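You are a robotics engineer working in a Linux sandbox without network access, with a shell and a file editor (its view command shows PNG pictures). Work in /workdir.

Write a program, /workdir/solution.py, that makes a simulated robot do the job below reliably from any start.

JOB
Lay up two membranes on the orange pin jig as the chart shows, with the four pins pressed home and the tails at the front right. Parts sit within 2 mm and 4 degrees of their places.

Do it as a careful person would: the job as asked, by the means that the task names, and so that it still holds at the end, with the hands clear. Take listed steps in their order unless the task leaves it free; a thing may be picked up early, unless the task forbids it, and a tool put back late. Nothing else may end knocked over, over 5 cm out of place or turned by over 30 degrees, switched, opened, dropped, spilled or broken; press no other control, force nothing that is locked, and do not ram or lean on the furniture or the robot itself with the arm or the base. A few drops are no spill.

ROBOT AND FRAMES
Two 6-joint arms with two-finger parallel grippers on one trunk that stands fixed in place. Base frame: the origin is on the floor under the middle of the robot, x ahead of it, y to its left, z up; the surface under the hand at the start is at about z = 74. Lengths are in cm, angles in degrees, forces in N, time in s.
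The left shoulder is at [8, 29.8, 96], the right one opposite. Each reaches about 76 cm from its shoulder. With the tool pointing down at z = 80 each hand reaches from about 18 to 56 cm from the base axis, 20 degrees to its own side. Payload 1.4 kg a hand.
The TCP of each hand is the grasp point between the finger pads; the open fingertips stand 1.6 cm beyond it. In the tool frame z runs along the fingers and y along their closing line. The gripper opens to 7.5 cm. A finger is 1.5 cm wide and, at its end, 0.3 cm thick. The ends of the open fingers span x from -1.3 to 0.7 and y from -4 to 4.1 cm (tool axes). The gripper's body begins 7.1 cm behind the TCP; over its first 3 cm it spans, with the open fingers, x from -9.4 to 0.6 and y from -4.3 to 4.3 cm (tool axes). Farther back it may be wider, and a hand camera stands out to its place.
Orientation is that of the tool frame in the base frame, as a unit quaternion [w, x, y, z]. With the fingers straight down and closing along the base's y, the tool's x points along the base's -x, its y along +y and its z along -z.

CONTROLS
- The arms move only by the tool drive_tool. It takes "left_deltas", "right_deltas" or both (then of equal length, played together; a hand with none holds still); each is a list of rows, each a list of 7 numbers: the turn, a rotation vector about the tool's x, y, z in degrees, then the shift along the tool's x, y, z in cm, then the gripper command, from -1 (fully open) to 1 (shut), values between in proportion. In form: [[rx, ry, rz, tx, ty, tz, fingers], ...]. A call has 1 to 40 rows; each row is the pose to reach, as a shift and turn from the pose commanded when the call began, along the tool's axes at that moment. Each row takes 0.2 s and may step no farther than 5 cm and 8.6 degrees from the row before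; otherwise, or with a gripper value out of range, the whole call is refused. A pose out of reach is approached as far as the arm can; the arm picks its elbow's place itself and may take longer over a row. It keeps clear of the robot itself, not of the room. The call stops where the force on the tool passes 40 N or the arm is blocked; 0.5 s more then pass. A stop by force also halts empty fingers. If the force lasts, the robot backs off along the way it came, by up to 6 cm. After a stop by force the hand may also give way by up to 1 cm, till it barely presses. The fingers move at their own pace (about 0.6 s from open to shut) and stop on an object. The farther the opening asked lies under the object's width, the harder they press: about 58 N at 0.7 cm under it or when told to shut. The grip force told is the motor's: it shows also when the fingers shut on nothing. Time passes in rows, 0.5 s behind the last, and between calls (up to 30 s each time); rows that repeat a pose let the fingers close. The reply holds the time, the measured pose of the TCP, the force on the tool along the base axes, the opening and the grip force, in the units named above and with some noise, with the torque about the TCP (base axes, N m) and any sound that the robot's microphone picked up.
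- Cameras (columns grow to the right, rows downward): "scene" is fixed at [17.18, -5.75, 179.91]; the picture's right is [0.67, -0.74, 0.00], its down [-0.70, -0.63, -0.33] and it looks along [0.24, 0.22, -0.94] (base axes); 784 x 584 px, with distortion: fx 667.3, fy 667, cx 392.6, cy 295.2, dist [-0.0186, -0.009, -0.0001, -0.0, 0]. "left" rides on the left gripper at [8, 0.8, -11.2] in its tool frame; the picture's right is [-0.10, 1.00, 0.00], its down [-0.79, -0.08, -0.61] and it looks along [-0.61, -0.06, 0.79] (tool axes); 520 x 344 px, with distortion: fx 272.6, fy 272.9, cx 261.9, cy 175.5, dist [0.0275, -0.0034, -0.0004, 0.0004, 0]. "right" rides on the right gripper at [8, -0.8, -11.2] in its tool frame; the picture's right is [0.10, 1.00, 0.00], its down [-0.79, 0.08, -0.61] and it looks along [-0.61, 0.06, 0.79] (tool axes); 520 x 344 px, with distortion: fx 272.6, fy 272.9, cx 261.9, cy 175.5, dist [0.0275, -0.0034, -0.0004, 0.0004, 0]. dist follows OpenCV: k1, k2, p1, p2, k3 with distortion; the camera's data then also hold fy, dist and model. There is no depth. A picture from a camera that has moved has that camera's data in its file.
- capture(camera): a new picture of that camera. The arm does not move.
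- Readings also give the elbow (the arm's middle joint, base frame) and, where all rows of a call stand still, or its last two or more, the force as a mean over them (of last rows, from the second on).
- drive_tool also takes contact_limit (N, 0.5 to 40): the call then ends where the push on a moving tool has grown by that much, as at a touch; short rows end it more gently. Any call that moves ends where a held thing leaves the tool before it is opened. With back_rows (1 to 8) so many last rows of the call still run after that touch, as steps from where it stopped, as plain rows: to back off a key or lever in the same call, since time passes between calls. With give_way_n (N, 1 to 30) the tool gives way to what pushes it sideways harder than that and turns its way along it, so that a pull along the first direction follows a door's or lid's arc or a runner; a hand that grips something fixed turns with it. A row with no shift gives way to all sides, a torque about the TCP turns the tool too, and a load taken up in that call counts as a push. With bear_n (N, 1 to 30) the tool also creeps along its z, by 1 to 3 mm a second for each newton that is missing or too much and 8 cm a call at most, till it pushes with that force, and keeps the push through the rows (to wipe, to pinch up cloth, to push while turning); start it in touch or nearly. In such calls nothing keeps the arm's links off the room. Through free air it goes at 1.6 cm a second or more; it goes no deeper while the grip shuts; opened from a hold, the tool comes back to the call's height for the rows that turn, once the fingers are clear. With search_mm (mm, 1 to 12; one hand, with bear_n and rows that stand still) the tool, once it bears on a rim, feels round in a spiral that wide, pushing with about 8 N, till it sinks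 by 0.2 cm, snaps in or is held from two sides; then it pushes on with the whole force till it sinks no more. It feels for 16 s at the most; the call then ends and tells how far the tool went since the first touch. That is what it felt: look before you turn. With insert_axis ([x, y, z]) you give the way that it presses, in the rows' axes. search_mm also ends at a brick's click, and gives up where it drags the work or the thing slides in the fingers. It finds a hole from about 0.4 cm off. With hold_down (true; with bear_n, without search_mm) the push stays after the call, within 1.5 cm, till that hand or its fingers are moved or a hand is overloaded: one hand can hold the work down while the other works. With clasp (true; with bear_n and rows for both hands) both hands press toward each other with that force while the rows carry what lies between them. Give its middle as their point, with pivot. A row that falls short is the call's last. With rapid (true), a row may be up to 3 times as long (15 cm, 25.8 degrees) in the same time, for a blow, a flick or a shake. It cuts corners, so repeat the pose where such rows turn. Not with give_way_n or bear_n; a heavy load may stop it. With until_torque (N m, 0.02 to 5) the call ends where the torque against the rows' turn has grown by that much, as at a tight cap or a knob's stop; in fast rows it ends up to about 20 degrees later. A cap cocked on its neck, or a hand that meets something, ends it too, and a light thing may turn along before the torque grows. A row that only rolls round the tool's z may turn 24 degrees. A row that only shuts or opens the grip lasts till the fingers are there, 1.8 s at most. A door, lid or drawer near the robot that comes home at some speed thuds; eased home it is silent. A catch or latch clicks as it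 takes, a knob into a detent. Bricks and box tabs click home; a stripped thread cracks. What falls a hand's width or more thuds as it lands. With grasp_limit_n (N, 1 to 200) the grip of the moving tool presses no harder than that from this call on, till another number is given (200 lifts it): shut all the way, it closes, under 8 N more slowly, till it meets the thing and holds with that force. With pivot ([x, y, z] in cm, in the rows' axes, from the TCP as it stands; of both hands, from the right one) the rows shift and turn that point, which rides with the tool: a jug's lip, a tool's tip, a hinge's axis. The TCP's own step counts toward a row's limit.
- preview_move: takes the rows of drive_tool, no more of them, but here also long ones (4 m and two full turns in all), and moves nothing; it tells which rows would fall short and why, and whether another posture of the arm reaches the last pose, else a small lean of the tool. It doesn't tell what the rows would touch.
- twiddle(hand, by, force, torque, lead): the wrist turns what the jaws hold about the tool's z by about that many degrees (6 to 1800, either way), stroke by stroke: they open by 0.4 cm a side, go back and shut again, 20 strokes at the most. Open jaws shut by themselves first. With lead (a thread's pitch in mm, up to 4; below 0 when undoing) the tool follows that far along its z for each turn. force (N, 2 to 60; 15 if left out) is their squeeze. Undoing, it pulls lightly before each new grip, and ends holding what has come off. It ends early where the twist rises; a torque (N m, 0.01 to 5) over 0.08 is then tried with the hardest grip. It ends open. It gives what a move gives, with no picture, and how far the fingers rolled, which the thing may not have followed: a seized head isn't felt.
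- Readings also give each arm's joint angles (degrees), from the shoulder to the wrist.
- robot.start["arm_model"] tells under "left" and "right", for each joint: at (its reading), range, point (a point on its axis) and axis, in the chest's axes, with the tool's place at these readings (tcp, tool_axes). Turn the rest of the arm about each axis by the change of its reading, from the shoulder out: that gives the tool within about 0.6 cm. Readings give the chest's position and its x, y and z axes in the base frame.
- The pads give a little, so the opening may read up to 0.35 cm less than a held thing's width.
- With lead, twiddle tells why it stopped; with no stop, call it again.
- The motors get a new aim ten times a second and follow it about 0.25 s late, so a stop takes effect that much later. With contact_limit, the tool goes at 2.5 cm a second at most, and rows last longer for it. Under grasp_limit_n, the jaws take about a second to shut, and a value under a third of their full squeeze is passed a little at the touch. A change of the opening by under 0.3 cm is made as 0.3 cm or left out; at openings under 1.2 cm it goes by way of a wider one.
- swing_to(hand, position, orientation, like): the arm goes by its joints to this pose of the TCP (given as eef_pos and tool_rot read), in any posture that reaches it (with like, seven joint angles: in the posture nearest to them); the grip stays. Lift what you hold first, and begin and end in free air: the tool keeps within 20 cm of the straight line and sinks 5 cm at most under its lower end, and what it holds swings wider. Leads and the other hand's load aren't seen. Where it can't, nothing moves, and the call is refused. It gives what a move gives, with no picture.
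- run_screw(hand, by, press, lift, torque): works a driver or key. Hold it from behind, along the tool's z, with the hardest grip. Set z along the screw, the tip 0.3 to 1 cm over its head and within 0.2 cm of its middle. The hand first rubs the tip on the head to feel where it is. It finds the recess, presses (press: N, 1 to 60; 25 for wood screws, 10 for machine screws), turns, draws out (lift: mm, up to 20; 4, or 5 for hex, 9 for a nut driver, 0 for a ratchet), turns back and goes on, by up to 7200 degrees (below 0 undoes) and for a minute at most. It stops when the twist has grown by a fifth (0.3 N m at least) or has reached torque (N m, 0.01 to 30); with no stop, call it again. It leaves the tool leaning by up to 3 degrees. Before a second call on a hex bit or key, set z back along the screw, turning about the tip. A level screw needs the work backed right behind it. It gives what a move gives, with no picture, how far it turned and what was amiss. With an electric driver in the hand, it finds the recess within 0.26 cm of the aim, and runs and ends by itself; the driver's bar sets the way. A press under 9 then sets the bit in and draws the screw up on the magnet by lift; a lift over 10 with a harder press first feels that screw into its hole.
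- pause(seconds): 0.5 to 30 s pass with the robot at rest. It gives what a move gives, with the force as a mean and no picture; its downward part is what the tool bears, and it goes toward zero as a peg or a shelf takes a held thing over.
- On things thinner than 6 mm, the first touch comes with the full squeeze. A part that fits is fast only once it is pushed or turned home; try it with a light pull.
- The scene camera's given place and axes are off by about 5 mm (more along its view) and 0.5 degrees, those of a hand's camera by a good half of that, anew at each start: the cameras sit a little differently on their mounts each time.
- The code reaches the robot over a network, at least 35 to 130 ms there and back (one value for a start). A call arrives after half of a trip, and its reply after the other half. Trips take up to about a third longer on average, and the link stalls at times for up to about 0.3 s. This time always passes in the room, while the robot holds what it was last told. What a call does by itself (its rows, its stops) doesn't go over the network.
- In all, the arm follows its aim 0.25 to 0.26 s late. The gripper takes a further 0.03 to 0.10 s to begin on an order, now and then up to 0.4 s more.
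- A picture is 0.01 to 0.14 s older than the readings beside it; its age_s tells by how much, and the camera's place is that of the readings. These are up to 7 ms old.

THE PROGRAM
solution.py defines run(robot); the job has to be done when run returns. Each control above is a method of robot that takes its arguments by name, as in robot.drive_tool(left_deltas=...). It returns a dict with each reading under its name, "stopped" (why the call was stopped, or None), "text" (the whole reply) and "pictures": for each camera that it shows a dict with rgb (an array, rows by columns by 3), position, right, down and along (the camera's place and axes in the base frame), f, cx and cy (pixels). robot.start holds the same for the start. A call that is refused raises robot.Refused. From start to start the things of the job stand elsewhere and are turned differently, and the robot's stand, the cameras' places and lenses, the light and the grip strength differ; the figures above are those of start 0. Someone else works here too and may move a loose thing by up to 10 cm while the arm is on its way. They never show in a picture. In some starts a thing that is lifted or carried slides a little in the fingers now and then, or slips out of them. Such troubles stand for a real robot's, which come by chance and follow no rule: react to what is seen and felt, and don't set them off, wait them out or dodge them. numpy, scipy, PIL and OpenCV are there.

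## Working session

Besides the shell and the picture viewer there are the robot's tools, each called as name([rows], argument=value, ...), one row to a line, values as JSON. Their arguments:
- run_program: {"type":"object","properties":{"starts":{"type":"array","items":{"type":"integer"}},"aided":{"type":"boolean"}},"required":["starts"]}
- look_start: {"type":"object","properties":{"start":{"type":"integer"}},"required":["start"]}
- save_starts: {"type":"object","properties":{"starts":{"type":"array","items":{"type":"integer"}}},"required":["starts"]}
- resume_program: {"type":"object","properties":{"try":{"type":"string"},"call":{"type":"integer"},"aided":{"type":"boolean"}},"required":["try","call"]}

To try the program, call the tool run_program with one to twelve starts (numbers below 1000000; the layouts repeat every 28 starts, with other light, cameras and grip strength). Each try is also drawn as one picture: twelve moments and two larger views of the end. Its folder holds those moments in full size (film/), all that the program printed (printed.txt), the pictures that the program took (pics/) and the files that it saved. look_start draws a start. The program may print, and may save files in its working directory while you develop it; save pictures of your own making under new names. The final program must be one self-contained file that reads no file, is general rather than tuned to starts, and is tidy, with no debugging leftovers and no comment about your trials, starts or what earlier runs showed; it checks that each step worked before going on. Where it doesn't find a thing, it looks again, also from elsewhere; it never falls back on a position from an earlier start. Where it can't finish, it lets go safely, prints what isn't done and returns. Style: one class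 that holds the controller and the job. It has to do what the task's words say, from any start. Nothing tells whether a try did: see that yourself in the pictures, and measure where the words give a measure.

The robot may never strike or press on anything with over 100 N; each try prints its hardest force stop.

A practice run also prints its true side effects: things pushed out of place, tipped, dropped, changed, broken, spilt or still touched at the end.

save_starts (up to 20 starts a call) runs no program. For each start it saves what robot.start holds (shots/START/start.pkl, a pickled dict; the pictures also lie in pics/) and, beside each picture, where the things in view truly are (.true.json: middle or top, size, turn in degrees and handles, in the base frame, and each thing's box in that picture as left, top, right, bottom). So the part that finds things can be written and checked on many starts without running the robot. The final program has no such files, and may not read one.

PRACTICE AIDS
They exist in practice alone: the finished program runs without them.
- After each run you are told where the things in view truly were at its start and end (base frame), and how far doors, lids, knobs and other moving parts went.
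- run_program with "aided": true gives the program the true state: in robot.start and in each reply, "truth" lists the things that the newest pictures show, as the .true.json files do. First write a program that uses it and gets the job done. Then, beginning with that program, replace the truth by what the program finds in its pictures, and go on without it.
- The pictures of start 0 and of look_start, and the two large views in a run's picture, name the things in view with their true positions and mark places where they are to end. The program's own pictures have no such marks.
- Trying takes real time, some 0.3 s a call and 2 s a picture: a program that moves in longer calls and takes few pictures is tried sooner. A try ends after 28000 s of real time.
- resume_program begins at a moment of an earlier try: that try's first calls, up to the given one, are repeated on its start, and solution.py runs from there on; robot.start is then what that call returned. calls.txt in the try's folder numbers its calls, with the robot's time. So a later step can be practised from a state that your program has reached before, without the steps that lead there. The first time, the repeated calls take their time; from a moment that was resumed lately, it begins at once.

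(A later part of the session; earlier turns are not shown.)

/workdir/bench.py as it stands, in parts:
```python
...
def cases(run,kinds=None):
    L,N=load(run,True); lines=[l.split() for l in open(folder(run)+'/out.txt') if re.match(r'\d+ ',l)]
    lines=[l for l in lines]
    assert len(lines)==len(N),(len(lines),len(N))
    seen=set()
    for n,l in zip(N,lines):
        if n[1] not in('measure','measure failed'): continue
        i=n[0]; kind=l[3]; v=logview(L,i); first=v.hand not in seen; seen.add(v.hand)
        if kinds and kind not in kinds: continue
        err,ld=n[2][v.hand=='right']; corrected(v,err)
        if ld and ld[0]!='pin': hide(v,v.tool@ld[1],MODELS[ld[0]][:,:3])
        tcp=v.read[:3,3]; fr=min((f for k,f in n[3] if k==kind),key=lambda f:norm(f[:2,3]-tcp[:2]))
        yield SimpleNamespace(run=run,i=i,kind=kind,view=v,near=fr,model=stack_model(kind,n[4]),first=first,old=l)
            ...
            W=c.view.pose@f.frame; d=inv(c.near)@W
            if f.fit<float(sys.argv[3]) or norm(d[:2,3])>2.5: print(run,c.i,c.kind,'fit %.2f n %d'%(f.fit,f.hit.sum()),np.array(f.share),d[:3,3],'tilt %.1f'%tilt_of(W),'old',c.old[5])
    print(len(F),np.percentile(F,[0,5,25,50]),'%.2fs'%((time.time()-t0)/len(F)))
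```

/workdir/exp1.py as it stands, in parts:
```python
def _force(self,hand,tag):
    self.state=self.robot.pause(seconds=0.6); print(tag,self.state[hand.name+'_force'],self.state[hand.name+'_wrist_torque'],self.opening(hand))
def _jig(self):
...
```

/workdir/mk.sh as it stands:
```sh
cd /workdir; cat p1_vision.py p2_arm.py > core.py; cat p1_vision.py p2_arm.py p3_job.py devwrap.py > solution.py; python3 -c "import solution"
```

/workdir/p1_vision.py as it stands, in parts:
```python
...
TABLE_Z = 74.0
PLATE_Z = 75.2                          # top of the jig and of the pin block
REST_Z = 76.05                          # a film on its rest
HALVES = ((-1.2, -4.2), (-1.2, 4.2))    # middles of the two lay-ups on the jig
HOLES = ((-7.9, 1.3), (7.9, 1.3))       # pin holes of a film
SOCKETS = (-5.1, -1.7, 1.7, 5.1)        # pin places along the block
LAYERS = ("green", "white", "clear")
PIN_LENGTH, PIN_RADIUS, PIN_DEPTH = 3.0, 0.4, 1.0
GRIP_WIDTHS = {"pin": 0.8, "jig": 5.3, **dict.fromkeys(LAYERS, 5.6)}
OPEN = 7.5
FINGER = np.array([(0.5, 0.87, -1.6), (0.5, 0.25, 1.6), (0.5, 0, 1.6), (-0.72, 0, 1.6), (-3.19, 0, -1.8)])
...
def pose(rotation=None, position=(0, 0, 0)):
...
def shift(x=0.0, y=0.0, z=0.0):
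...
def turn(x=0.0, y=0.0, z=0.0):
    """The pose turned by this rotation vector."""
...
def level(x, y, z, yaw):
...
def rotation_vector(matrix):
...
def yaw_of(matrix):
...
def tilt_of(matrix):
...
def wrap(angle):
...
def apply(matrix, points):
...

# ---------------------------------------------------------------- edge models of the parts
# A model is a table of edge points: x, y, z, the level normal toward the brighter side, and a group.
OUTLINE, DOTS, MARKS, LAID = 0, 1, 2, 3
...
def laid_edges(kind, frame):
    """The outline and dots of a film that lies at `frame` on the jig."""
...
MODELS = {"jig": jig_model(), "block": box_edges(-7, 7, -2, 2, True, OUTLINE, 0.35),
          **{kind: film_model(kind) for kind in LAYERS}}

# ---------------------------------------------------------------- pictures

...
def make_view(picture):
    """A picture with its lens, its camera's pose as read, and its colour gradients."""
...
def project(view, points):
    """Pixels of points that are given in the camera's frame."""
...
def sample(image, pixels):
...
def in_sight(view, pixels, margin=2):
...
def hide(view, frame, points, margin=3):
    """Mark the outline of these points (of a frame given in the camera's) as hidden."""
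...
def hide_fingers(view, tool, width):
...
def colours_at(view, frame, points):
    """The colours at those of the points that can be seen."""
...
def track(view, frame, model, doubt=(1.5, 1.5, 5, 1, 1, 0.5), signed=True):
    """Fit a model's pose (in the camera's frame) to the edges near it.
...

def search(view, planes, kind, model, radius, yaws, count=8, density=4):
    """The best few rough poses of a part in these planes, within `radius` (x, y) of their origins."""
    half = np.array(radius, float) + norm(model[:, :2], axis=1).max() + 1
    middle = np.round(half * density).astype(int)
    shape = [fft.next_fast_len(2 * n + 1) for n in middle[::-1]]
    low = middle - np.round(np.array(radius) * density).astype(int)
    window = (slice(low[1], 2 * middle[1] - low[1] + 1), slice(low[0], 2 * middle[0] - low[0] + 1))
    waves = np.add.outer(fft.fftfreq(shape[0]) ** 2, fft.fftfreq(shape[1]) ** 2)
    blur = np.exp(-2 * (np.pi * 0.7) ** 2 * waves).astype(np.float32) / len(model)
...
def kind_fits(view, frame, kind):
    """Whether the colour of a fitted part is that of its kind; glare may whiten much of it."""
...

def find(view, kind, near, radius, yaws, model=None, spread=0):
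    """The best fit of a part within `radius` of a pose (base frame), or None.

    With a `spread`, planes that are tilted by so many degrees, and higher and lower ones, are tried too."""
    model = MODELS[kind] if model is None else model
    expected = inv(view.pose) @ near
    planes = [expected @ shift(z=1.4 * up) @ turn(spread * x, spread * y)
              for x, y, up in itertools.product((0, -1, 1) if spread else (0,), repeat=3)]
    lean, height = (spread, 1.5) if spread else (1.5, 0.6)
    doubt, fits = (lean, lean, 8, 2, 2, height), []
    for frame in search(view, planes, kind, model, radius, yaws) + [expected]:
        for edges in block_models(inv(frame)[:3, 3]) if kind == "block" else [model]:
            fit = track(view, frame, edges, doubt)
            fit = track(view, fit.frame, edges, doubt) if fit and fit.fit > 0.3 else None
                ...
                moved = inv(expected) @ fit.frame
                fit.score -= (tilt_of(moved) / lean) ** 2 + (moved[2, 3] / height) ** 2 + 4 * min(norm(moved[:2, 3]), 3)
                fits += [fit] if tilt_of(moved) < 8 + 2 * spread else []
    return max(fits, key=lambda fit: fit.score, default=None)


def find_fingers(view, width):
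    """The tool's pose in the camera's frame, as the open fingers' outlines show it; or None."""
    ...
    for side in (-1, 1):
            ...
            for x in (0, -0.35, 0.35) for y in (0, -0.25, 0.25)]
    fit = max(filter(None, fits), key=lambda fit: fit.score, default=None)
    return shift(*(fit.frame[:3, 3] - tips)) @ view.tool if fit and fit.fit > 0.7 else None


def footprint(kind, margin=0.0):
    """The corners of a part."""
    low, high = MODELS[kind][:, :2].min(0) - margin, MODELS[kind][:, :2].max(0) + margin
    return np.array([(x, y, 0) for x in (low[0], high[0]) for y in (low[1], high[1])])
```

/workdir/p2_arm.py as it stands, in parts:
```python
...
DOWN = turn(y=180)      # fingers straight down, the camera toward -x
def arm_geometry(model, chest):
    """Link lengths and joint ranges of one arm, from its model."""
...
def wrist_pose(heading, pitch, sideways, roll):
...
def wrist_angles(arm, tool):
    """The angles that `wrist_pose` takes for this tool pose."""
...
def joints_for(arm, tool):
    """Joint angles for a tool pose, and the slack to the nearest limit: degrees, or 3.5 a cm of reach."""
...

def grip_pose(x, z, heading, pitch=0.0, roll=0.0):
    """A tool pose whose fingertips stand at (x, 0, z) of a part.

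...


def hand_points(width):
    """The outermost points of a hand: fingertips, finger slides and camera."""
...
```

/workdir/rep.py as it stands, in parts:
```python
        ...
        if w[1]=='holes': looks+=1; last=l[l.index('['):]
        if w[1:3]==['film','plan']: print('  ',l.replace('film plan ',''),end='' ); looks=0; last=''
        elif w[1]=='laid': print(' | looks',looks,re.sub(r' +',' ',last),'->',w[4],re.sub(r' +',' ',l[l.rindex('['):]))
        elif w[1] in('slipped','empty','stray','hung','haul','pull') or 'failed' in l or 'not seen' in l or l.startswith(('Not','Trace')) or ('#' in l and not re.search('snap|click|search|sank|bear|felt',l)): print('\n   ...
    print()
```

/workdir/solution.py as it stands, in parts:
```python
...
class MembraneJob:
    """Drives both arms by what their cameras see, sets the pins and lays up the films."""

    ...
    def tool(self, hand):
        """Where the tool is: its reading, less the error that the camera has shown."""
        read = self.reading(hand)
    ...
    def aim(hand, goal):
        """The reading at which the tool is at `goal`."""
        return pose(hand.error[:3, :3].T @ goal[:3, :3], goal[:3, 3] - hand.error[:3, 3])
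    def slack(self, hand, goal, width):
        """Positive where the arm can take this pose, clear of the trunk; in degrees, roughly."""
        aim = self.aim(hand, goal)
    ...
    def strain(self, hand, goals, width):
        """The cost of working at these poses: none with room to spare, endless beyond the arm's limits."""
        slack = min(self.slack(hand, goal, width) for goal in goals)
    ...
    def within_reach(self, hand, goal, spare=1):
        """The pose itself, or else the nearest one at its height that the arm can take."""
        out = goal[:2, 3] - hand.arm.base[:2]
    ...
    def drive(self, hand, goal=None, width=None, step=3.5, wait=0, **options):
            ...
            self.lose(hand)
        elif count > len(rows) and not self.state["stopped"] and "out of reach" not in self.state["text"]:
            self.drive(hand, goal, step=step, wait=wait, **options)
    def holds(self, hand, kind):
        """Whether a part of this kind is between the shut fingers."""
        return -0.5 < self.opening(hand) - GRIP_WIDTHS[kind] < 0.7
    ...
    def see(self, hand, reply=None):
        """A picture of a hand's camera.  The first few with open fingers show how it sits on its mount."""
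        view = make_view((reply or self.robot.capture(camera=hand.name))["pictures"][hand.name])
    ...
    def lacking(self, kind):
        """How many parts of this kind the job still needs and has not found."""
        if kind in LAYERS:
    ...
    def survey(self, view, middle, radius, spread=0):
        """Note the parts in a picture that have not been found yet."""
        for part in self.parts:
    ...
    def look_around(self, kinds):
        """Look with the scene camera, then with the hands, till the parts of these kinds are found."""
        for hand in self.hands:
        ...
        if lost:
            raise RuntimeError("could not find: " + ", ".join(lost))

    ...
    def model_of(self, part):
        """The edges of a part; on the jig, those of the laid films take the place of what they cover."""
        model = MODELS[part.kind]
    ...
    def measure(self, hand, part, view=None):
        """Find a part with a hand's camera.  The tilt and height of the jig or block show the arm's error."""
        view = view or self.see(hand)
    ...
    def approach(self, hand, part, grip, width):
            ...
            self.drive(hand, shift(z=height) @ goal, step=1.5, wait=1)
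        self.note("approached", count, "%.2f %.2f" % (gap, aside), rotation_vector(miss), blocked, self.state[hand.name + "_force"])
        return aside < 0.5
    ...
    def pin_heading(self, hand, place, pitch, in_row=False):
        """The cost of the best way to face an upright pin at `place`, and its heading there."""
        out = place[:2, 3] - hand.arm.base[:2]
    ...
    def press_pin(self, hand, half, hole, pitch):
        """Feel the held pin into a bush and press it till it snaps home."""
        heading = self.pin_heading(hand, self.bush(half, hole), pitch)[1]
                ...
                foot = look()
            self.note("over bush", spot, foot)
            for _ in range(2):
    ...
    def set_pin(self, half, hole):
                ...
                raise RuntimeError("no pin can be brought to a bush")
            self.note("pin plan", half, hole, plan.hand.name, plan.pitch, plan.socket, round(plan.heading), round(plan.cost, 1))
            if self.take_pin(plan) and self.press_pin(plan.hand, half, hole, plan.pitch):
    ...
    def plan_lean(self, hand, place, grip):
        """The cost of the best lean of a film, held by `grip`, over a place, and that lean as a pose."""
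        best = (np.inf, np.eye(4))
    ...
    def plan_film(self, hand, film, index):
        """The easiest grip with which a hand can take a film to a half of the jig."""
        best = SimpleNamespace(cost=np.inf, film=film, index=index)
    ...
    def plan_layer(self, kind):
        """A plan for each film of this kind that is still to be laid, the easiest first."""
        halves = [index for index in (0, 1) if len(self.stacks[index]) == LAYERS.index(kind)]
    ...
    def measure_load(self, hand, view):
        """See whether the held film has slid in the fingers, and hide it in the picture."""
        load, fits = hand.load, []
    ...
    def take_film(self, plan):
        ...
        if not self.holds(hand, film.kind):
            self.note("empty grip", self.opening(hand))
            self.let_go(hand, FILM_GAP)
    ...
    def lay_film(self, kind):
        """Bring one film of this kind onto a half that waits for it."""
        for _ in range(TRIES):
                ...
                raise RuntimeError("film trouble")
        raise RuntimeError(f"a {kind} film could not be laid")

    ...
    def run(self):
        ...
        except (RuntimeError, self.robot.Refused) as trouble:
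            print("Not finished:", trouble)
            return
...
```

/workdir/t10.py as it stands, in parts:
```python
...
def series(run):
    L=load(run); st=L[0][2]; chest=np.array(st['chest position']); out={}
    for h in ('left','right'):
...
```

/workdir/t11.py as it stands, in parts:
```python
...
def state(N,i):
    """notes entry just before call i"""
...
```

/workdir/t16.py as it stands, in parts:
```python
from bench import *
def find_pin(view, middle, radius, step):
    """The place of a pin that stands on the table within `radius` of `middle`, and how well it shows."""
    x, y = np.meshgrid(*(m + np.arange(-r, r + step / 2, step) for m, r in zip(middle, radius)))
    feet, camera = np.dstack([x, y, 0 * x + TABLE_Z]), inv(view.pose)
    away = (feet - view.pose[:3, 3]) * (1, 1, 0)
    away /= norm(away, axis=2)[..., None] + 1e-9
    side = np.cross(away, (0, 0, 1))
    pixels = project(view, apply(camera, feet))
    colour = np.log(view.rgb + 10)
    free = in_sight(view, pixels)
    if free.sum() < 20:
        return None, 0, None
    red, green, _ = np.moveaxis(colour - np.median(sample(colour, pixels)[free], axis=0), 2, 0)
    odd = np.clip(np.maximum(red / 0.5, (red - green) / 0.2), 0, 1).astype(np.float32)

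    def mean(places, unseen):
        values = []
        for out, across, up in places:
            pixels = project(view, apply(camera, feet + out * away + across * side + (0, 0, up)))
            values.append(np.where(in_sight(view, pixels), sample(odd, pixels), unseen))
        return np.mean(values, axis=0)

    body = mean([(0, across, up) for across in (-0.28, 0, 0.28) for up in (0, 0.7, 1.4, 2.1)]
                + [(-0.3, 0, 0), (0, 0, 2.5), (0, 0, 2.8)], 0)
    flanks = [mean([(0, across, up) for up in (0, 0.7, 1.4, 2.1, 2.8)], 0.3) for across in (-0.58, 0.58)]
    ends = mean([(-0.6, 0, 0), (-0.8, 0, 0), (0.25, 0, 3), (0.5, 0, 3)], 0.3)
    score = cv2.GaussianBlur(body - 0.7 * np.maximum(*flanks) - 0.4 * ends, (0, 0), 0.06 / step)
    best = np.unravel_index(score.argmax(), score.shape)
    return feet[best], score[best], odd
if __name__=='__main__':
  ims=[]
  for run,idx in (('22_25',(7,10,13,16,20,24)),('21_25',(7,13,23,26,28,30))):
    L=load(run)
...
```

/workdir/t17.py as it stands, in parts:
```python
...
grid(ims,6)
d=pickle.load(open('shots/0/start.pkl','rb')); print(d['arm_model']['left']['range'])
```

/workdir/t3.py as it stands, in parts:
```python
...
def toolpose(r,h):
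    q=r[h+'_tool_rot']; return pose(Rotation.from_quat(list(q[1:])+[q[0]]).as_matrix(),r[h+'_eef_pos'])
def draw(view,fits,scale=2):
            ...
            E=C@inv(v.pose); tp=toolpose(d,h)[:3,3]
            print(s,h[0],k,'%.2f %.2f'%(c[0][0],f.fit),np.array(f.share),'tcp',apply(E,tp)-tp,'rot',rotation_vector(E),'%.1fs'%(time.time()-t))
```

View /workdir/pics/a.png

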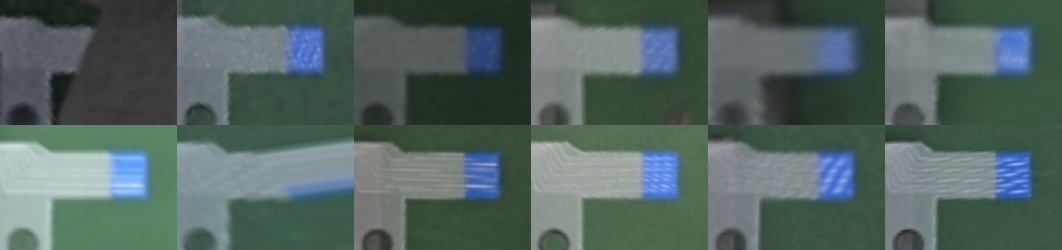

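```bash
cd /workdir && mkdir -p old2 && cp p1_vision.py p2_arm.py p3_job.py old2/ && python3 - <<'E'
import re
s=open('p1_vision.py').read()
s=s.replace('''GRIP_WIDTHS = {"pin": 0.8, "jig": 5.3, **dict.fromkeys(LAYERS, 5.6)}
''','''GRIP_WIDTHS = {"pin": 0.8, "jig": 0.8, "block": 4.0, **dict.fromkeys(LAYERS, 5.6)}     # the jig is held by a pin
EXTENTS = {"jig": (-13, 13, 8.8), "block": (-7, 7, 2), "rest": (-9, 9, 11.8), "pin": (-0.4, 0.4, 0.4),
           "green": (-9, 12.8, 2.8), "white": (-9, 9, 2.8), "clear": (-9, 12.8, 2.8)}   # least x, most x, half width
''')
s=s.replace("PIN_LENGTH, PIN_RADIUS, PIN_DEPTH = 3.0, 0.4, 1.0\n","PIN_DEPTH = 1.0                         # of a pin in the block, or home in its bush\n")
s=s[:s.index("def footprint(")]
s=s.replace('''# ---------------------------------------------------------------- edge models''','''def footprint(kind, margin=0.0):
    """The corners of a part."""
    low, high, half = np.array(EXTENTS[kind]) + (-margin, margin, margin)
    return np.array([(low, -half, 0), (high, -half, 0), (high, half, 0), (low, half, 0)])


def distance(first, second):
    """How far apart two poses are, seen from above."""
    return float(norm(first[:2, 3] - second[:2, 3]))


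def flattened(frame, height):
    return level(*frame[:2, 3], height, yaw_of(frame))


# ---------------------------------------------------------------- edge models''')
s=s.replace('''+ 4 * min(norm(moved[:2, 3]), 3)
''','''+ 4 * min(norm(moved[:2, 3]), 3)
                fit.score -= 8 * (moved[0, 0] < 0)
''')
s=s.replace('''def find(view, kind''','''def tab_is_missing(view, frame):
    """Whether the picture lacks the blue tab where a clear film at this pose would have it."""
    _, green, blue = colours_at(view, frame, [(x, y, 0) for x in (11.7, 12.1, 12.5) for y in (-2, -1.5, -1)]).T
    return len(blue) > 4 and np.percentile(blue / green, 70) < 1.12


def find(view, kind''')
s=s.rstrip()+'''


def find_pin(view, middle, radius, step):
    """The foot of the likeliest pin that stands on the table within `radius` of `middle`, and how well it shows."""
    x, y = np.meshgrid(*(centre + np.arange(-half, half + step / 2, step) for centre, half in zip(middle, radius)))
    feet, camera = np.dstack([x, y, 0 * x + TABLE_Z]), inv(view.pose)
    away = (feet - view.pose[:3, 3]) * (1, 1, 0)
    away /= norm(away, axis=2)[..., None] + 1e-9
    side = np.cross(away, (0, 0, 1))
    pixels = project(view, apply(camera, feet))
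    colour, free = np.log(view.rgb + 10), in_sight(view, pixels)
    if free.sum() < 20:
        return None, 0
    red, green, _ = np.moveaxis(colour - np.median(sample(colour, pixels)[free], axis=0), 2, 0)
    unlike_table = np.clip(np.maximum(red / 0.5, (red - green) / 0.2), 0, 1).astype(np.float32)

    def mean(places, unseen):
        values = []
        for out, across, up in places:
            pixels = project(view, apply(camera, feet + out * away + across * side + (0, 0, up)))
            values.append(np.where(in_sight(view, pixels), sample(unlike_table, pixels), unseen))
        return np.mean(values, axis=0)

    body = mean([(0, across, up) for across in (-0.28, 0, 0.28) for up in (0, 0.7, 1.4, 2.1)]
                + [(-0.3, 0, 0), (0, 0, 2.5), (0, 0, 2.8)], 0)
    flanks = [mean([(0, across, up) for up in (0, 0.7, 1.4, 2.1, 2.8)], 0.3) for across in (-0.58, 0.58)]
    ends = mean([(-0.6, 0, 0), (-0.8, 0, 0), (0.25, 0, 3), (0.5, 0, 3)], 0.3)
    score = cv2.GaussianBlur(body - 0.7 * np.maximum(*flanks) - 0.4 * ends, (0, 0), 0.06 / step)
    best = np.unravel_index(score.argmax(), score.shape)
    return feet[best], score[best]
'''
open('p1_vision.py','w').write(s)

s=open('p2_arm.py').read()
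s=s.replace('''def grip_pose(''','''def poses_between(arm, start, end, step):
    """Tool poses along a straight line, turning the way that the wrist allows."""
    first, last = wrist_angles(arm, start), wrist_angles(arm, end)
    swing = abs(last - first) @ (0, 1, 1, 0) + abs((last - first) @ (1, 0, 0, -1))
    count = max(1, int(np.ceil(max(norm(end[:3, 3] - start[:3, 3]) / step, swing / 7))))
    return [pose(wrist_pose(*(first + share * (last - first)))[:3, :3], (start + share * (end - start))[:3, 3])
            for share in np.arange(1, count + 1) / count]


def bearing(arm, frame):
    """The direction from the shoulder to a pose, measured in that pose's frame."""
    out = frame[:2, 3] - arm.base[:2]
    return np.degrees(np.arctan2(out[1], out[0])) - yaw_of(frame)


def grip_pose(''')
open('p2_arm.py','w').write(s)
E
cat > p3_job.py <<'E'


# ---------------------------------------------------------------- the job

TRAVEL_Z, CARRY_Z = 81.9, 78.7          # the lowest point of an empty and of a loaded hand between places
BODY_X, BODY_Z = 16.7, 86.0             # the hands keep ahead of the trunk, or above it
EDGE_X = 24.0                           # things keep behind the table's front edge
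FILM_SQUEEZE, FULL_SQUEEZE, PIN_PUSH, DRAG_PUSH = 10, 200, 28, 12
FILM_GAP, PIN_GAP = 7.0, 2.6            # openings of the fingers round a film and a pin
JIG_YAW, JIG_RADIUS = -90.0, 15.7       # tails to the right; the circle that the jig sweeps as it turns
BUSHES = [shift(*half) @ shift(*hole) for half in HALVES[::-1] for hole in HOLES]
TRIES = 12
LEANS = sorted((abs(roll) / 3 + 2 * abs(pitch), roll, pitch)        # of a film over its pins: cost, roll, pitch
               for roll in (0, 5, -5, 10, -10, 15, -15) for pitch in (0, 3, -3))


class MembraneJob:
    """Drives both arms by what their cameras see, sets the pins and lays up the films."""

    def __init__(self, robot):
        self.robot, self.state = robot, robot.start
        chest = np.array(robot.start["chest position"], float)
        self.hands = [SimpleNamespace(name=name, side=side, arm=arm_geometry(robot.start["arm_model"][name], chest),
                                      error=np.eye(4), gauged=False, parked=False, width=OPEN, load=None, mounts=[])
                      for name, side in (("left", 1), ("right", -1))]
        for hand in self.hands:
            hand.mount = inv(make_view(robot.start["pictures"][hand.name]).pose) @ self.reading(hand)
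            self.see(hand, robot.start)
        self.parts = []
        self.wall = 42.0                # the table is taken to be free of tall things up to this x
        self.sockets = []               # where pins may stand: the kind of part, and the pin's foot in its frame
        self.pins = []                  # the bushes whose pins are home
        self.stacks = [[], []]          # the poses of the films on each half, in the jig's frame

    # ------------------------------------------------------------ moving

    def reading(self, hand):
        w, x, y, z = self.state[hand.name + "_tool_rot"]
        return pose(Rotation.from_quat([x, y, z, w]).as_matrix(), self.state[hand.name + "_eef_pos"])

    def opening(self, hand):
        return self.state[hand.name + "_width"]

    def tool(self, hand):
        """Where the tool is: its reading, less the error that the camera has shown."""
        read = self.reading(hand)
        return pose(hand.error[:3, :3] @ read[:3, :3], read[:3, 3] + hand.error[:3, 3])

    @staticmethod
    def aim(hand, goal):
        """The reading at which the tool is at `goal`."""
        return pose(hand.error[:3, :3].T @ goal[:3, :3], goal[:3, 3] - hand.error[:3, 3])

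    def slack(self, hand, goal, width):
        """Positive where the arm can take this pose, clear of the trunk; in degrees, roughly."""
        aim = self.aim(hand, goal)
        points = apply(aim, hand_points(width))
        gap = np.maximum(points[:, 0] - BODY_X, np.minimum(points[:, 2] - BODY_Z, points[:, 0] - 11)).min()
        return min(joints_for(hand.arm, aim)[1], 10 * gap)

    def overhang(self, points):
        """How far each point lies beyond the free space in front of the chart."""
        return points[:, 0] - self.wall - 0.35 * (points[:, 2] - TABLE_Z)

    def strain(self, hand, goals, width):
        """The cost of working at these poses: none with room to spare, endless beyond the arm's limits."""
        slack = min(self.slack(hand, goal, width) for goal in goals)
        points = apply(goals[0], hand_points(width))
        clear = (self.overhang(points) < 0) | (points[:, 2] < TABLE_Z + 5)
        aside = self.known("jig") and abs(goals[0][1, 3] - self.known("jig")[0].frame[1, 3]) > 24
        return max(0, 13 - slack) ** 2 / 25 if slack > 1 and (aside or clear.all()) else np.inf

    def within_reach(self, hand, goal, spare=1):
        """The pose itself, or else the nearest one at its height that the arm can take."""
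        out = goal[:2, 3] - hand.arm.base[:2]
        for step in sorted(np.arange(-30, 12, 0.75), key=abs):
            moved = shift(*(step * out / norm(out))) @ goal
            if self.slack(hand, moved, hand.width) > spare:
                return moved
        return goal

    def drive(self, hand, goal=None, width=None, step=3.5, wait=0, **options):
        """Move in a straight line; then `wait` rows stand still."""
        hand.width = hand.width if width is None else width
        hand.parked = False
        start = self.reading(hand)
        path = poses_between(hand.arm, start, start if goal is None else self.aim(hand, goal), step)
        rows = [[*rotation_vector(move).tolist(), *move[:3, 3].tolist(), 1 - 2 * hand.width / OPEN]
                for move in inv(start) @ path[:22]]
        self.state = self.robot.drive_tool(**{hand.name + "_deltas": rows + rows[-1:] * wait}, **options)
        if hand.load and not self.holds(hand, hand.load.kind):
            self.note("slipped", hand.load.kind, self.opening(hand), self.tool(hand)[:3, 3])
            self.unload(hand)
        elif len(path) > len(rows) and not self.state["stopped"] and "out of reach" not in self.state["text"]:
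            self.drive(hand, goal, step=step, wait=wait, **options)

    def press(self, hand, force, goal=None, **options):
        """Bear straight down with this force, standing still or on the way to `goal`."""
        downward = self.tool(hand)[:3, :3].T @ (0, 0, -1)
        self.drive(hand, goal, step=0.5, bear_n=force, insert_axis=downward.tolist(), **options)

    def holds(self, hand, kind):
        """Whether a part of this kind is between the shut fingers."""
        return -0.5 < self.opening(hand) - GRIP_WIDTHS[kind] < 0.7

    def unload(self, hand):
        """Note that the load has left the hand, and where."""
        load, hand.load = hand.load, None
        last = self.tool(hand) @ load.frame
        if load.kind in LAYERS:
            self.add(load.kind, flattened(last, PLATE_Z), loose=True)
        else:
            places = [("block", shift(x, 0, -PIN_DEPTH)) for x in SOCKETS]
            places += [("jig", bush @ shift(z=-0.3)) for index, bush in enumerate(BUSHES) if index not in self.pins]
            self.sockets += [(kind, foot) for kind, foot in places for part in self.known(kind)
                             if distance(part.frame @ foot, last) < 1.5]

    def travel(self, hand, goal, width=None):
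        """Go to a pose, above everything that lies on the table and in front of the chart."""
        for other in self.hands:
            if other is not hand and not other.parked and goal[1, 3] * hand.side < 40:
                self.park(other)
        start, load = self.tool(hand), hand.load
        outline, floor = hand_points(OPEN), TRAVEL_Z
        if load:
            outline = np.vstack([hand_points(hand.width), apply(load.frame, footprint(load.kind))])
            floor, width = CARRY_Z, None

        def clearing(poses, back):
            points = np.vstack([apply(tool, outline) for tool in poses])
            return shift(-back * max(0.0, self.overhang(points).max() + 1), 0, max(0.0, floor - points[:, 2].min()))

        way = [clearing([end], False) @ end for end in (start, goal)]
        if distance(start, goal) > 12 or norm(rotation_vector(inv(start) @ goal)) > 25:
            ends = [self.within_reach(hand, clearing([end], True) @ end) for end in way]
            way[1:1] = clearing(poses_between(hand.arm, *ends, 4), True) @ ends
        for count, point in enumerate(way + [goal]):
            point = self.within_reach(hand, point)
            move = inv(self.tool(hand)) @ point
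            if hand.load is load and (norm(move[:3, 3]) > 0.8 or norm(rotation_vector(move)) > 3):
                self.drive(hand, point, width if count else None)
        if width is not None and abs(self.opening(hand) - width) > 0.3:
            self.drive(hand, width=width, wait=1)

    def rise(self, hand, height):
        self.drive(hand, shift(z=height) @ self.tool(hand), step=1.0)

    def let_go(self, hand, width):
        if hand.load:
            self.unload(hand)
        self.drive(hand, width=width, wait=2)
        self.rise(hand, 3)

    def put_back(self, hand):
        """Set the load down where it was taken from."""
        if hand.load:
            origin = hand.load.origin
            self.travel(hand, shift(z=3) @ origin)
            if hand.load:
                self.drive(hand, shift(z=0.2) @ origin, step=0.5, contact_limit=10)
            self.let_go(hand, min(OPEN, self.opening(hand) + 1.5))

    def park(self, hand):
        if not hand.parked:
            self.travel(hand, shift(25, 45 * hand.side, 98) @ DOWN)
            hand.parked = True

    # ------------------------------------------------------------ looking

    def see(self, hand, reply=None):
        """A picture of a hand's camera.  The first few with open fingers show how it sits on its mount."""
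        view = make_view((reply or self.robot.capture(camera=hand.name))["pictures"][hand.name])
        view.tool = hand.mount
        if len(hand.mounts) < 5 and not hand.load and self.opening(hand) > FILM_GAP - 0.2:
            mount = find_fingers(view, self.opening(hand))
            if mount is not None:
                hand.mounts.append(mount[:3, 3])
                view.tool = hand.mount = pose(mount[:3, :3], np.median(hand.mounts, axis=0))
        view.pose = self.tool(hand) @ inv(view.tool)
        hide_fingers(view, view.tool, self.opening(hand))
        if hand.load and hand.load.kind in LAYERS:
            self.measure_load(hand.load, view)
        return view

    def measure_load(self, load, view):
        """See whether the held film has slid in the fingers, and hide it in the picture."""
        fits = []
        for tip, sink in ((0, 0), (0, -0.5), (5, 0), (-5, 0), (10, 0), (-10, 0), (17, 0), (-17, 0)):
            tipped = shift(z=1.1) @ turn(y=tip) @ shift(z=-1.1)
            fit = track(view, view.tool @ tipped @ load.frame @ shift(z=sink), MODELS[load.kind],
                        (2, 4, 1, 0.4, 0.15, 0.4), signed=False)
            if fit and fit.fit > 0.5:
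                fit.score -= abs(tip) + 6 * abs(sink)
                fits.append(fit)
        fit = best_fit(fits)
        self.note("load", load.kind, *(("fit %.2f" % fit.fit, np.array(fit.share), (inv(view.tool @ load.frame) @ fit.frame)[:3, 3], rotation_vector(inv(view.tool @ load.frame) @ fit.frame)) if fit else ("not seen",)))
        if fit:
            load.frame = inv(view.tool) @ fit.frame
        hide(view, view.tool @ load.frame, MODELS[load.kind][:, :3])

    def add(self, kind, frame, loose=False):
        self.parts.append(SimpleNamespace(kind=kind, frame=frame, loose=loose, rest=None, moved=False))
        return self.parts[-1]

    def forget(self, part):
        self.parts = [other for other in self.parts if other is not part]

    def known(self, *kinds):
        return [part for part in self.parts if part.kind in kinds]

    def lacking(self, kind):
        """How many parts of this kind the job still needs and has not found."""
        if kind in LAYERS:
            held = sum(hand.load.kind == kind for hand in self.hands if hand.load)
            return sum(len(stack) <= LAYERS.index(kind) for stack in self.stacks) - len(self.known(kind)) - held
        return 1 - len(self.known(kind))

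    def survey(self, view, middle, radius, spread=0):
        """Note the parts in a picture that have not been found yet."""
        for part in self.known("jig", "block", *LAYERS):
            hide(view, inv(view.pose) @ part.frame, footprint(part.kind))
        for kind in ("jig", "white", "green", "clear", "block"):
            height = REST_Z if kind in LAYERS else PLATE_Z
            while self.lacking(kind) > 0:
                fit = find(view, kind, level(*middle, height, 0), radius, np.arange(-180, 180, 4.0),
                           self.model_of(kind), spread)
                self.note("survey", kind, fit and (round(fit.fit, 2), round(fit.shown, 2), (view.pose @ fit.frame)[:3, 3], yaw_of(view.pose @ fit.frame)))
                if not fit or fit.fit < (0.8 if kind == "block" else 0.62) or fit.shown < 0.5:
                    break
                self.add(kind, flattened(view.pose @ fit.frame, height), kind in LAYERS and bool(self.known("rest")))
                hide(view, fit.frame, footprint(kind))

    def look_around(self, *kinds):
        """Look with the scene camera, then with the hands, till the parts of these kinds are found."""
        for hand in self.hands:
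            self.park(hand)
        self.survey(make_view(self.robot.capture(camera="scene")["pictures"]["scene"]), (46, 10), (30, 60))
        for x, y, side in [(x, y, side) for y in (8, 38) for side in (1, -1) for x in (26, 38)]:
            if all(self.lacking(kind) <= 0 for kind in kinds):
                return
            hand = self.hands[side < 0]
            self.travel(hand, shift(x, side * y, 98) @ DOWN, OPEN)
            self.survey(self.see(hand), (x + 10, side * y), (22, 28), 4)
        lost = [kind for kind in kinds if self.lacking(kind) > 0]
        if lost:
            raise RuntimeError("could not find: " + ", ".join(lost))

    def part(self, kind):
        if not self.known(kind):
            self.look_around(kind)
        return self.known(kind)[0]

    def model_of(self, kind):
        """The edges of a part; on the jig, those of the laid films take the place of what they cover."""
        model = MODELS[kind]
        for (x, y), stack in zip(HALVES, self.stacks if kind == "jig" else ()):
            if stack:
                covered = (abs(model[:, 1] - y) < 3.0) & (model[:, 0] - x > -9.1) & (model[:, 5] != OUTLINE)
                top = min(len(stack), 2) - 1
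                model = np.vstack([model[~covered], laid_edges(LAYERS[top], stack[top])])
        return model

    def hide_twins(self, view, film):
        """Hide the other films of a film's kind, laid or not."""
        twins = [other.frame for other in self.known(film.kind) if other is not film]
        twins += [jig.frame @ frame for jig in self.known("jig") for stack in self.stacks
                  for frame in stack[LAYERS.index(film.kind):][:1]]
        for frame in twins:
            hide(view, inv(view.pose) @ frame, footprint(film.kind))

    def measure(self, hand, part, view=None):
        """Find a part with a hand's camera.  The tilt and height of the jig or block show the arm's error."""
        view = view or self.see(hand)
        if part.kind == "pin":
            return self.measure_pin(hand, part, view)
        yaws = np.arange(-44, 45, 4.0)
        if part.kind in LAYERS or (part.kind == "jig" and not self.pins):
            yaws = np.r_[yaws, yaws + 180]
        if part.loose:
            self.hide_twins(view, part)
        fit = None
        for spread in (0, 5, 10) if part.loose else (0, 5):
            if not fit or fit.fit < 0.85:
                fit = best_fit([fit, find(view, part.kind, part.frame, (12, 12), yaws, self.model_of(part.kind), spread)])
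        if not fit or fit.fit < 0.55 or fit.hit.sum() < 30:
            self.note("measure failed", hand.name, part.kind, fit and (fit.fit, fit.hit.sum()))
            return False
        seen, tcp = view.pose @ fit.frame, self.tool(hand)[:3, 3]
        found = flattened(seen, PLATE_Z)
        if part.kind in LAYERS:
            correction = np.eye(4)
        elif not hand.gauged and distance(found, part.frame) < 5 and abs(yaw_of(inv(found) @ part.frame)) < 9:
            correction = part.frame @ inv(seen)
        else:
            correction = shift(*tcp) @ pose((found @ inv(seen))[:3, :3]) @ shift(*-tcp)
            correction[2, 3] += PLATE_Z - (correction @ seen)[2, 3]
        self.note("measure", hand.name, part.kind, "fit %.2f n %d" % (fit.fit, fit.hit.sum()), np.array(fit.share), "tilt %.1f" % tilt_of(seen), "d", apply(correction, tcp) - tcp, "moved", (inv(part.frame) @ correction @ seen)[:3, 3], "%.1f" % yaw_of(inv(part.frame) @ correction @ seen), "at", (correction @ seen)[:3, 3], "%.0f" % yaw_of(correction @ seen))
        hand.error = pose(correction[:3, :3] @ hand.error[:3, :3], hand.error[:3, 3] + apply(correction, tcp) - tcp)
        hand.gauged, part.frame = True, correction @ seen
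        view.pose = self.tool(hand) @ inv(view.tool)
        if part.kind == "jig":
            self.wall = max(self.wall, part.frame[0, 3] + EXTENTS["jig"][2] + 2)
        return True

    def gauge(self, hand, view):
        """Learn the arm's error here from the jig or the block, where the picture shows enough of one."""
        for part in self.known("jig", "block"):
            points = apply(inv(view.pose) @ part.frame, MODELS[part.kind][:, :3])
            if in_sight(view, project(view, points)).sum() > 80 and self.measure(hand, part, view):
                return

    def look_at(self, hand, part):
        """Measure a part from a good height and give the picture; forget the part if it is not there."""
        above = flattened(part.frame, part.frame[2, 3]) @ turn(z=bearing(hand.arm, part.frame)) @ shift(-2)
        for aside, height in ((0, 12), (35, 15), (-35, 15)):
            self.travel(hand, self.within_reach(hand, above @ grip_pose(0, height, aside, 10), 14), OPEN)
            view = self.see(hand)
            if self.measure(hand, part, view):
                return view
        self.forget(part)
        return None

    def approach(self, hand, part, grip, width):
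        """Lower the empty hand to `grip` (a pose in the part's frame), or onto what the part lies on.

        Gives up where the part is not where the grip was planned for."""
        planned, gap = part.frame, np.inf
        self.travel(hand, shift(z=7) @ part.frame @ grip, width)
        for count, height in enumerate((2.2, 0, 0, 0, 0)):
            if not self.measure(hand, part):
                self.look_at(hand, part)
                return False
            moved, goal = inv(planned) @ part.frame, part.frame @ grip
            if norm(moved[:2, 3]) > 2.5 or norm(rotation_vector(moved)) > 9 or self.slack(hand, goal, width) < -1:
                return False
            miss, last_gap = inv(goal) @ self.tool(hand), gap
            gap, aside = (self.tool(hand) - goal)[2, 3], distance(self.tool(hand), goal)
            blocked = count > 2 and gap > max(0.25, last_gap - 0.15)
            if (abs(gap) < 0.2 and aside < 0.2 and norm(rotation_vector(miss)) < 1.5) or blocked or count == 4:
                break
            self.drive(hand, shift(z=height) @ goal, step=1.5, wait=1)
        self.note("approached", count, "%.2f %.2f" % (gap, aside), rotation_vector(miss), blocked, self.state[hand.name + "_force"])
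        return aside < 0.5

    # ------------------------------------------------------------ sliding things over the table

    def has_room(self, part, goal):
        """Whether a part can slide to a pose without running into anything or off the table."""
        def overlap(frame, other):
            return cv2.intersectConvexConvex(np.float32(apply(frame, footprint(part.kind, 0.7))[:, :2]),
                                             np.float32(apply(other.frame, footprint(other.kind))[:, :2]))[0]

        others = [other for other in self.known("jig", "block", "rest") if other is not part]
        return apply(goal, footprint(part.kind))[:, 0].min() > EDGE_X and all(
            overlap(part.frame + share * (goal - part.frame), other) < overlap(part.frame, other) + 0.1
            for other in others for share in (0.25, 0.5, 0.75, 1))

    def plan_stroke(self, path, grips, width):
        """The hand and grip that can take a part farthest along a path, and how many poses of it."""
        best = (0, 0, None, None)
        for hand, (cost, grip) in itertools.product(self.hands, grips):
            strains = list(itertools.takewhile(lambda strain: strain < 2.5, (
                self.strain(hand, [frame @ grip, shift(z=2) @ frame @ grip], width) for frame in path)))
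            best = max(best, (len(strains), -cost - max(strains, default=0), hand, grip), key=lambda entry: entry[:2])
        self.note("stroke", best[0], len(path), best[1], best[2] and best[2].name)
        return best[2], best[3], best[0]

    def haul(self, kind, goal):
        """Slide the block, or the jig by one of its pins, to a pose, in as many strokes as the arms need."""
        if kind == "jig":
            width, grips = PIN_GAP, [(norm(bush[:2, 3]) / 3, bush @ grip_pose(0, 0.7, heading))
                                     for bush in BUSHES for heading in range(0, 360, 20)]
        else:
            width, grips = 6.5, [(abs(pitch) / 10, grip_pose(0, -0.7, heading, pitch))
                                 for heading in (0, 180) for pitch in (0, 15, -15)]
        for _ in range(TRIES // 2):
            part = self.part(kind)
            way, yaw = (goal - part.frame)[:2, 3], wrap(yaw_of(goal) - yaw_of(part.frame))
            self.note("haul", kind, way, yaw)
            if norm(way) < 1.5 and abs(yaw) < 8:
                return True
            shares = np.linspace(0, 1, 2 + int(max(norm(way) / 2, abs(yaw) / 12)))
            path = [shift(*(share * way)) @ part.frame @ turn(z=share * yaw) for share in shares]
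            hand, grip, count = self.plan_stroke(path, grips, width)
            if count < 2:
                break
            if not self.approach(hand, part, grip, width):
                continue
            self.drive(hand, width=0, wait=3, grasp_limit_n=FULL_SQUEEZE)
            for frame in path[1:count]:
                if not (self.holds(hand, kind) and self.measure(hand, part)):
                    break
                self.drive(hand, frame @ inv(part.frame) @ self.tool(hand), step=1.0)
                self.note("  pulled", self.state[hand.name + "_force"], self.state[hand.name + "_wrist_torque"], self.opening(hand))
            self.let_go(hand, width)
            self.look_at(hand, part)
        return False

    def turn_jig(self):
        """Turn the jig round in front of the chart till its tails' end lies to the right; the block makes way."""
        jig_home, block = self.part("jig").frame, self.part("block")
        block_home, middle = block.frame, shift(min(0.0, self.wall - JIG_RADIUS - jig_home[0, 3])) @ jig_home
        places = [shift(x, y) @ block_home for x in range(-12, 1) for y in range(-24, 25, 2)]
        places = [place for place in places if self.has_room(block, place)
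                  and norm(apply(inv(middle) @ place, MODELS["block"][:, :3]), axis=1).min() > JIG_RADIUS + 2]
        if places and self.haul("block", min(places, key=lambda place: distance(place, block_home))):
            if self.haul("jig", middle):
                self.haul("jig", level(*middle[:3, 3], JIG_YAW))
            self.haul("jig", shift(*(jig_home - self.part("jig").frame)[:2, 3]) @ self.part("jig").frame)
        self.haul("block", block_home)

    def drag(self, film, way):
        """Slide a film, or its rest with all that it carries, by bearing on it with the shut fingertips."""
        spots = [shift(x) for x in (0, -6, 6)]
        if film.rest:
            spots = [shift(0, (inv(film.frame) @ film.rest.frame)[1, 3] + y, -1.3) for y in (-4.5, 4.5)]
        grips = [(pitch / 15 + norm(spot[:2, 3]) / 6, spot @ grip_pose(0, 0, heading, pitch))
                 for spot in spots for heading in range(0, 360, 90 if film.rest else 30) for pitch in (0, 15, 30)]
        hand, grip, count = self.plan_stroke([film.frame, shift(*way) @ film.frame], grips, 0)
        if count < 2 or not self.approach(hand, film, grip, 0):
            return
        start = film.frame
        self.press(hand, DRAG_PUSH, wait=5)
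        self.press(hand, DRAG_PUSH, shift(*way) @ self.tool(hand))
        self.rise(hand, 4)
        if self.measure(hand, film) and film.rest:
            move = flattened(film.frame, 0) @ inv(flattened(start, 0))
            self.note("pull", (film.frame - start)[:3, 3], yaw_of(move))
            for part in self.parts:
                if part is film.rest or (part.rest is film.rest and part is not film):
                    part.frame = move @ part.frame

    def ease(self, plan):
        """Slide a film that is hard to bring, or else the jig, a little toward the nearer arm; False if neither helps."""
        film, jig = plan.film, self.part("jig")
        shoulder = min((shift(*hand.arm.base) for hand in self.hands), key=lambda base: distance(base, film.frame))
        for part, length, limit in ((film.rest or film, 4.3, 5), (jig, 3.5, 9)):
            if plan.cost < limit or part.moved or (part is not jig and distance(film.frame, shoulder) < 50):
                continue
            goals = [shift(*(length * turn(z=angle)[:2, 0])) @ part.frame for angle in range(0, 360, 15)]
            goal = min((goal for goal in goals if self.has_room(part, goal)), default=part.frame,
                       key=lambda goal: distance(goal, shoulder))
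            if distance(goal, shoulder) < distance(part.frame, shoulder) - 1:
                self.note("ease", part.kind, (goal - part.frame)[:2, 3], plan.cost)
                part.moved = part is not film
                if part is jig:
                    self.haul("jig", goal)
                else:
                    self.drag(film, (goal - part.frame)[:2, 3])
                return True
        return False

    # ------------------------------------------------------------ pins

    def hide_parts(self, view):
        """Hide everything known that stands on the table, with the pins on it."""
        for part in self.known("jig", "block", "rest", *LAYERS):
            top, frame = footprint(part.kind, 0.5), inv(view.pose) @ part.frame
            hide(view, frame, np.vstack([top, top - (0, 0, part.frame[2, 3] - TABLE_Z)]))
            if part.kind in ("jig", "block"):
                hide(view, frame, np.vstack([top, top * (0.75, 0.6, 0) + (0, 0, 2.2)]))

    def measure_pin(self, hand, pin, view):
        self.gauge(hand, view)
        self.hide_parts(view)
        foot, score = find_pin(view, pin.frame[:2, 3], (3, 3), 0.05)
        self.note("measure pin", foot, score)
        if score > 0.45:
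            pin.frame = shift(*foot)
        return score > 0.45

    def look_for_pins(self):
        """Search the table for a pin that is not in the block."""
        centre = self.part("jig").frame[:2, 3]
        for x, y in [(x, centre[1] + y) for y in (0, -16, 16, -32, 32) for x in (centre[0] - 18, centre[0] - 6)]:
            hand = self.hands[int(y < 0)]
            self.travel(hand, self.within_reach(hand, shift(x, y, TABLE_Z) @ grip_pose(0, 14, 0), 10), PIN_GAP)
            view = self.see(hand)
            self.gauge(hand, view)
            self.hide_parts(view)
            foot, score = find_pin(view, ((EDGE_X + self.wall) / 2, y), ((self.wall - EDGE_X) / 2, 18), 0.2)
            self.note("stray", foot, score)
            if score > 0.5 and self.look_at(hand, self.add("pin", shift(*foot))):
                self.sockets.append(("pin", np.eye(4)))
                return True
        return False

    def pin_heading(self, hand, place, pitch, in_row=False):
        """The cost of the best way to face an upright pin at `place`, and its heading there."""
        choices = []
        for aside in range(-105, 106, 15):
            heading = bearing(hand.arm, place) + aside
            goals = [place @ grip_pose(0, height, heading, pitch) for height in (0.5, 3.5)]
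            lengthwise = in_row * abs(np.cos(np.radians(heading)))
            choices.append((abs(aside) / 90 + lengthwise + self.strain(hand, goals, PIN_GAP), heading))
        return min(choices)

    def plan_pin(self, bush):
        """The easiest way to bring one of the pins to a bush."""
        plans = []
        for hand, pitch in itertools.product(self.hands, (0, 10, 20, 28, 35)):
            cost = self.pin_heading(hand, self.part("jig").frame @ bush, pitch)[0] + abs(pitch - 10) / 10
            for index, (kind, foot) in enumerate(self.sockets if np.isfinite(cost) else ()):
                top = foot @ shift(z=PIN_DEPTH)
                extra, heading = self.pin_heading(hand, self.part(kind).frame @ top, pitch, kind == "block")
                plans.append(SimpleNamespace(cost=cost + extra - 0.5 * (not hand.parked), hand=hand, pitch=pitch,
                                             socket=index, grip=top @ grip_pose(0, 0.5, heading, pitch)))
        return min((plan for plan in plans if np.isfinite(plan.cost)), key=lambda plan: plan.cost, default=None)

    def take_pin(self, plan):
        hand, (kind, foot) = plan.hand, self.sockets[plan.socket]
        part = self.part(kind)
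        if not self.approach(hand, part, plan.grip, PIN_GAP):
            return
        self.drive(hand, width=0, wait=3, grasp_limit_n=FULL_SQUEEZE)
        del self.sockets[plan.socket]
        if kind == "pin":
            self.forget(part)
        if not self.holds(hand, "pin"):
            self.note("empty", self.opening(hand))
            self.let_go(hand, PIN_GAP)
            return
        if kind != "pin":
            self.measure(hand, part)
        foot = inv(self.tool(hand)) @ part.frame @ foot
        self.note("pin", foot[:3, 3], foot[:3, 2], self.opening(hand))
        upward = turn(y=np.degrees(np.arctan2(foot[0, 2], foot[2, 2])))
        hand.load = SimpleNamespace(kind="pin", frame=shift(foot[0, 3], 0, foot[2, 3]) @ upward, origin=self.tool(hand))
        self.rise(hand, 2.5)

    def press_pin(self, hand, bush, pitch):
        """Feel the held pin into a bush and press it till it snaps home."""
        jig, pin = self.part("jig"), hand.load
        heading = self.pin_heading(hand, jig.frame @ bush, pitch)[1]
        spots = np.array(list(itertools.product(np.linspace(-0.5, 0.5, 21), repeat=2)))
        chances = 1 / (1 + (spots ** 2).sum(1) / 0.15 ** 2) ** 2

        def over(spot, height):
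            return jig.frame @ bush @ level(*spot, height, heading) @ inv(pin.frame)

        def look():
            if hand.load and self.measure(hand, jig):
                return (inv(jig.frame @ bush) @ self.tool(hand) @ pin.frame)[:3, 3]
            return None

        self.travel(hand, over((0, 0), CARRY_Z - PLATE_Z))
        foot = look()
        if foot is None or norm(foot[:2]) > 3:
            return False
        for attempt in range(TRIES):
            spot = spots[chances.argmax()]
            for height in (1.3, 0.5, 0.3, 0.25, 0.2, 0.2)[attempt > 0:]:
                if foot is None or foot[2] < -0.15 or (0.08 < foot[2] < 0.5 and norm(foot[:2] - spot) < 0.1):
                    break
                self.drive(hand, over(spot, height), step=1.5, wait=1)
                foot = look()
            self.note("over bush", spot, foot)
            for _ in range(2):
                if foot is not None and foot[2] > -0.15:
                    self.drive(hand, over(spot, -0.35), step=0.3, wait=1)
                    foot = look()
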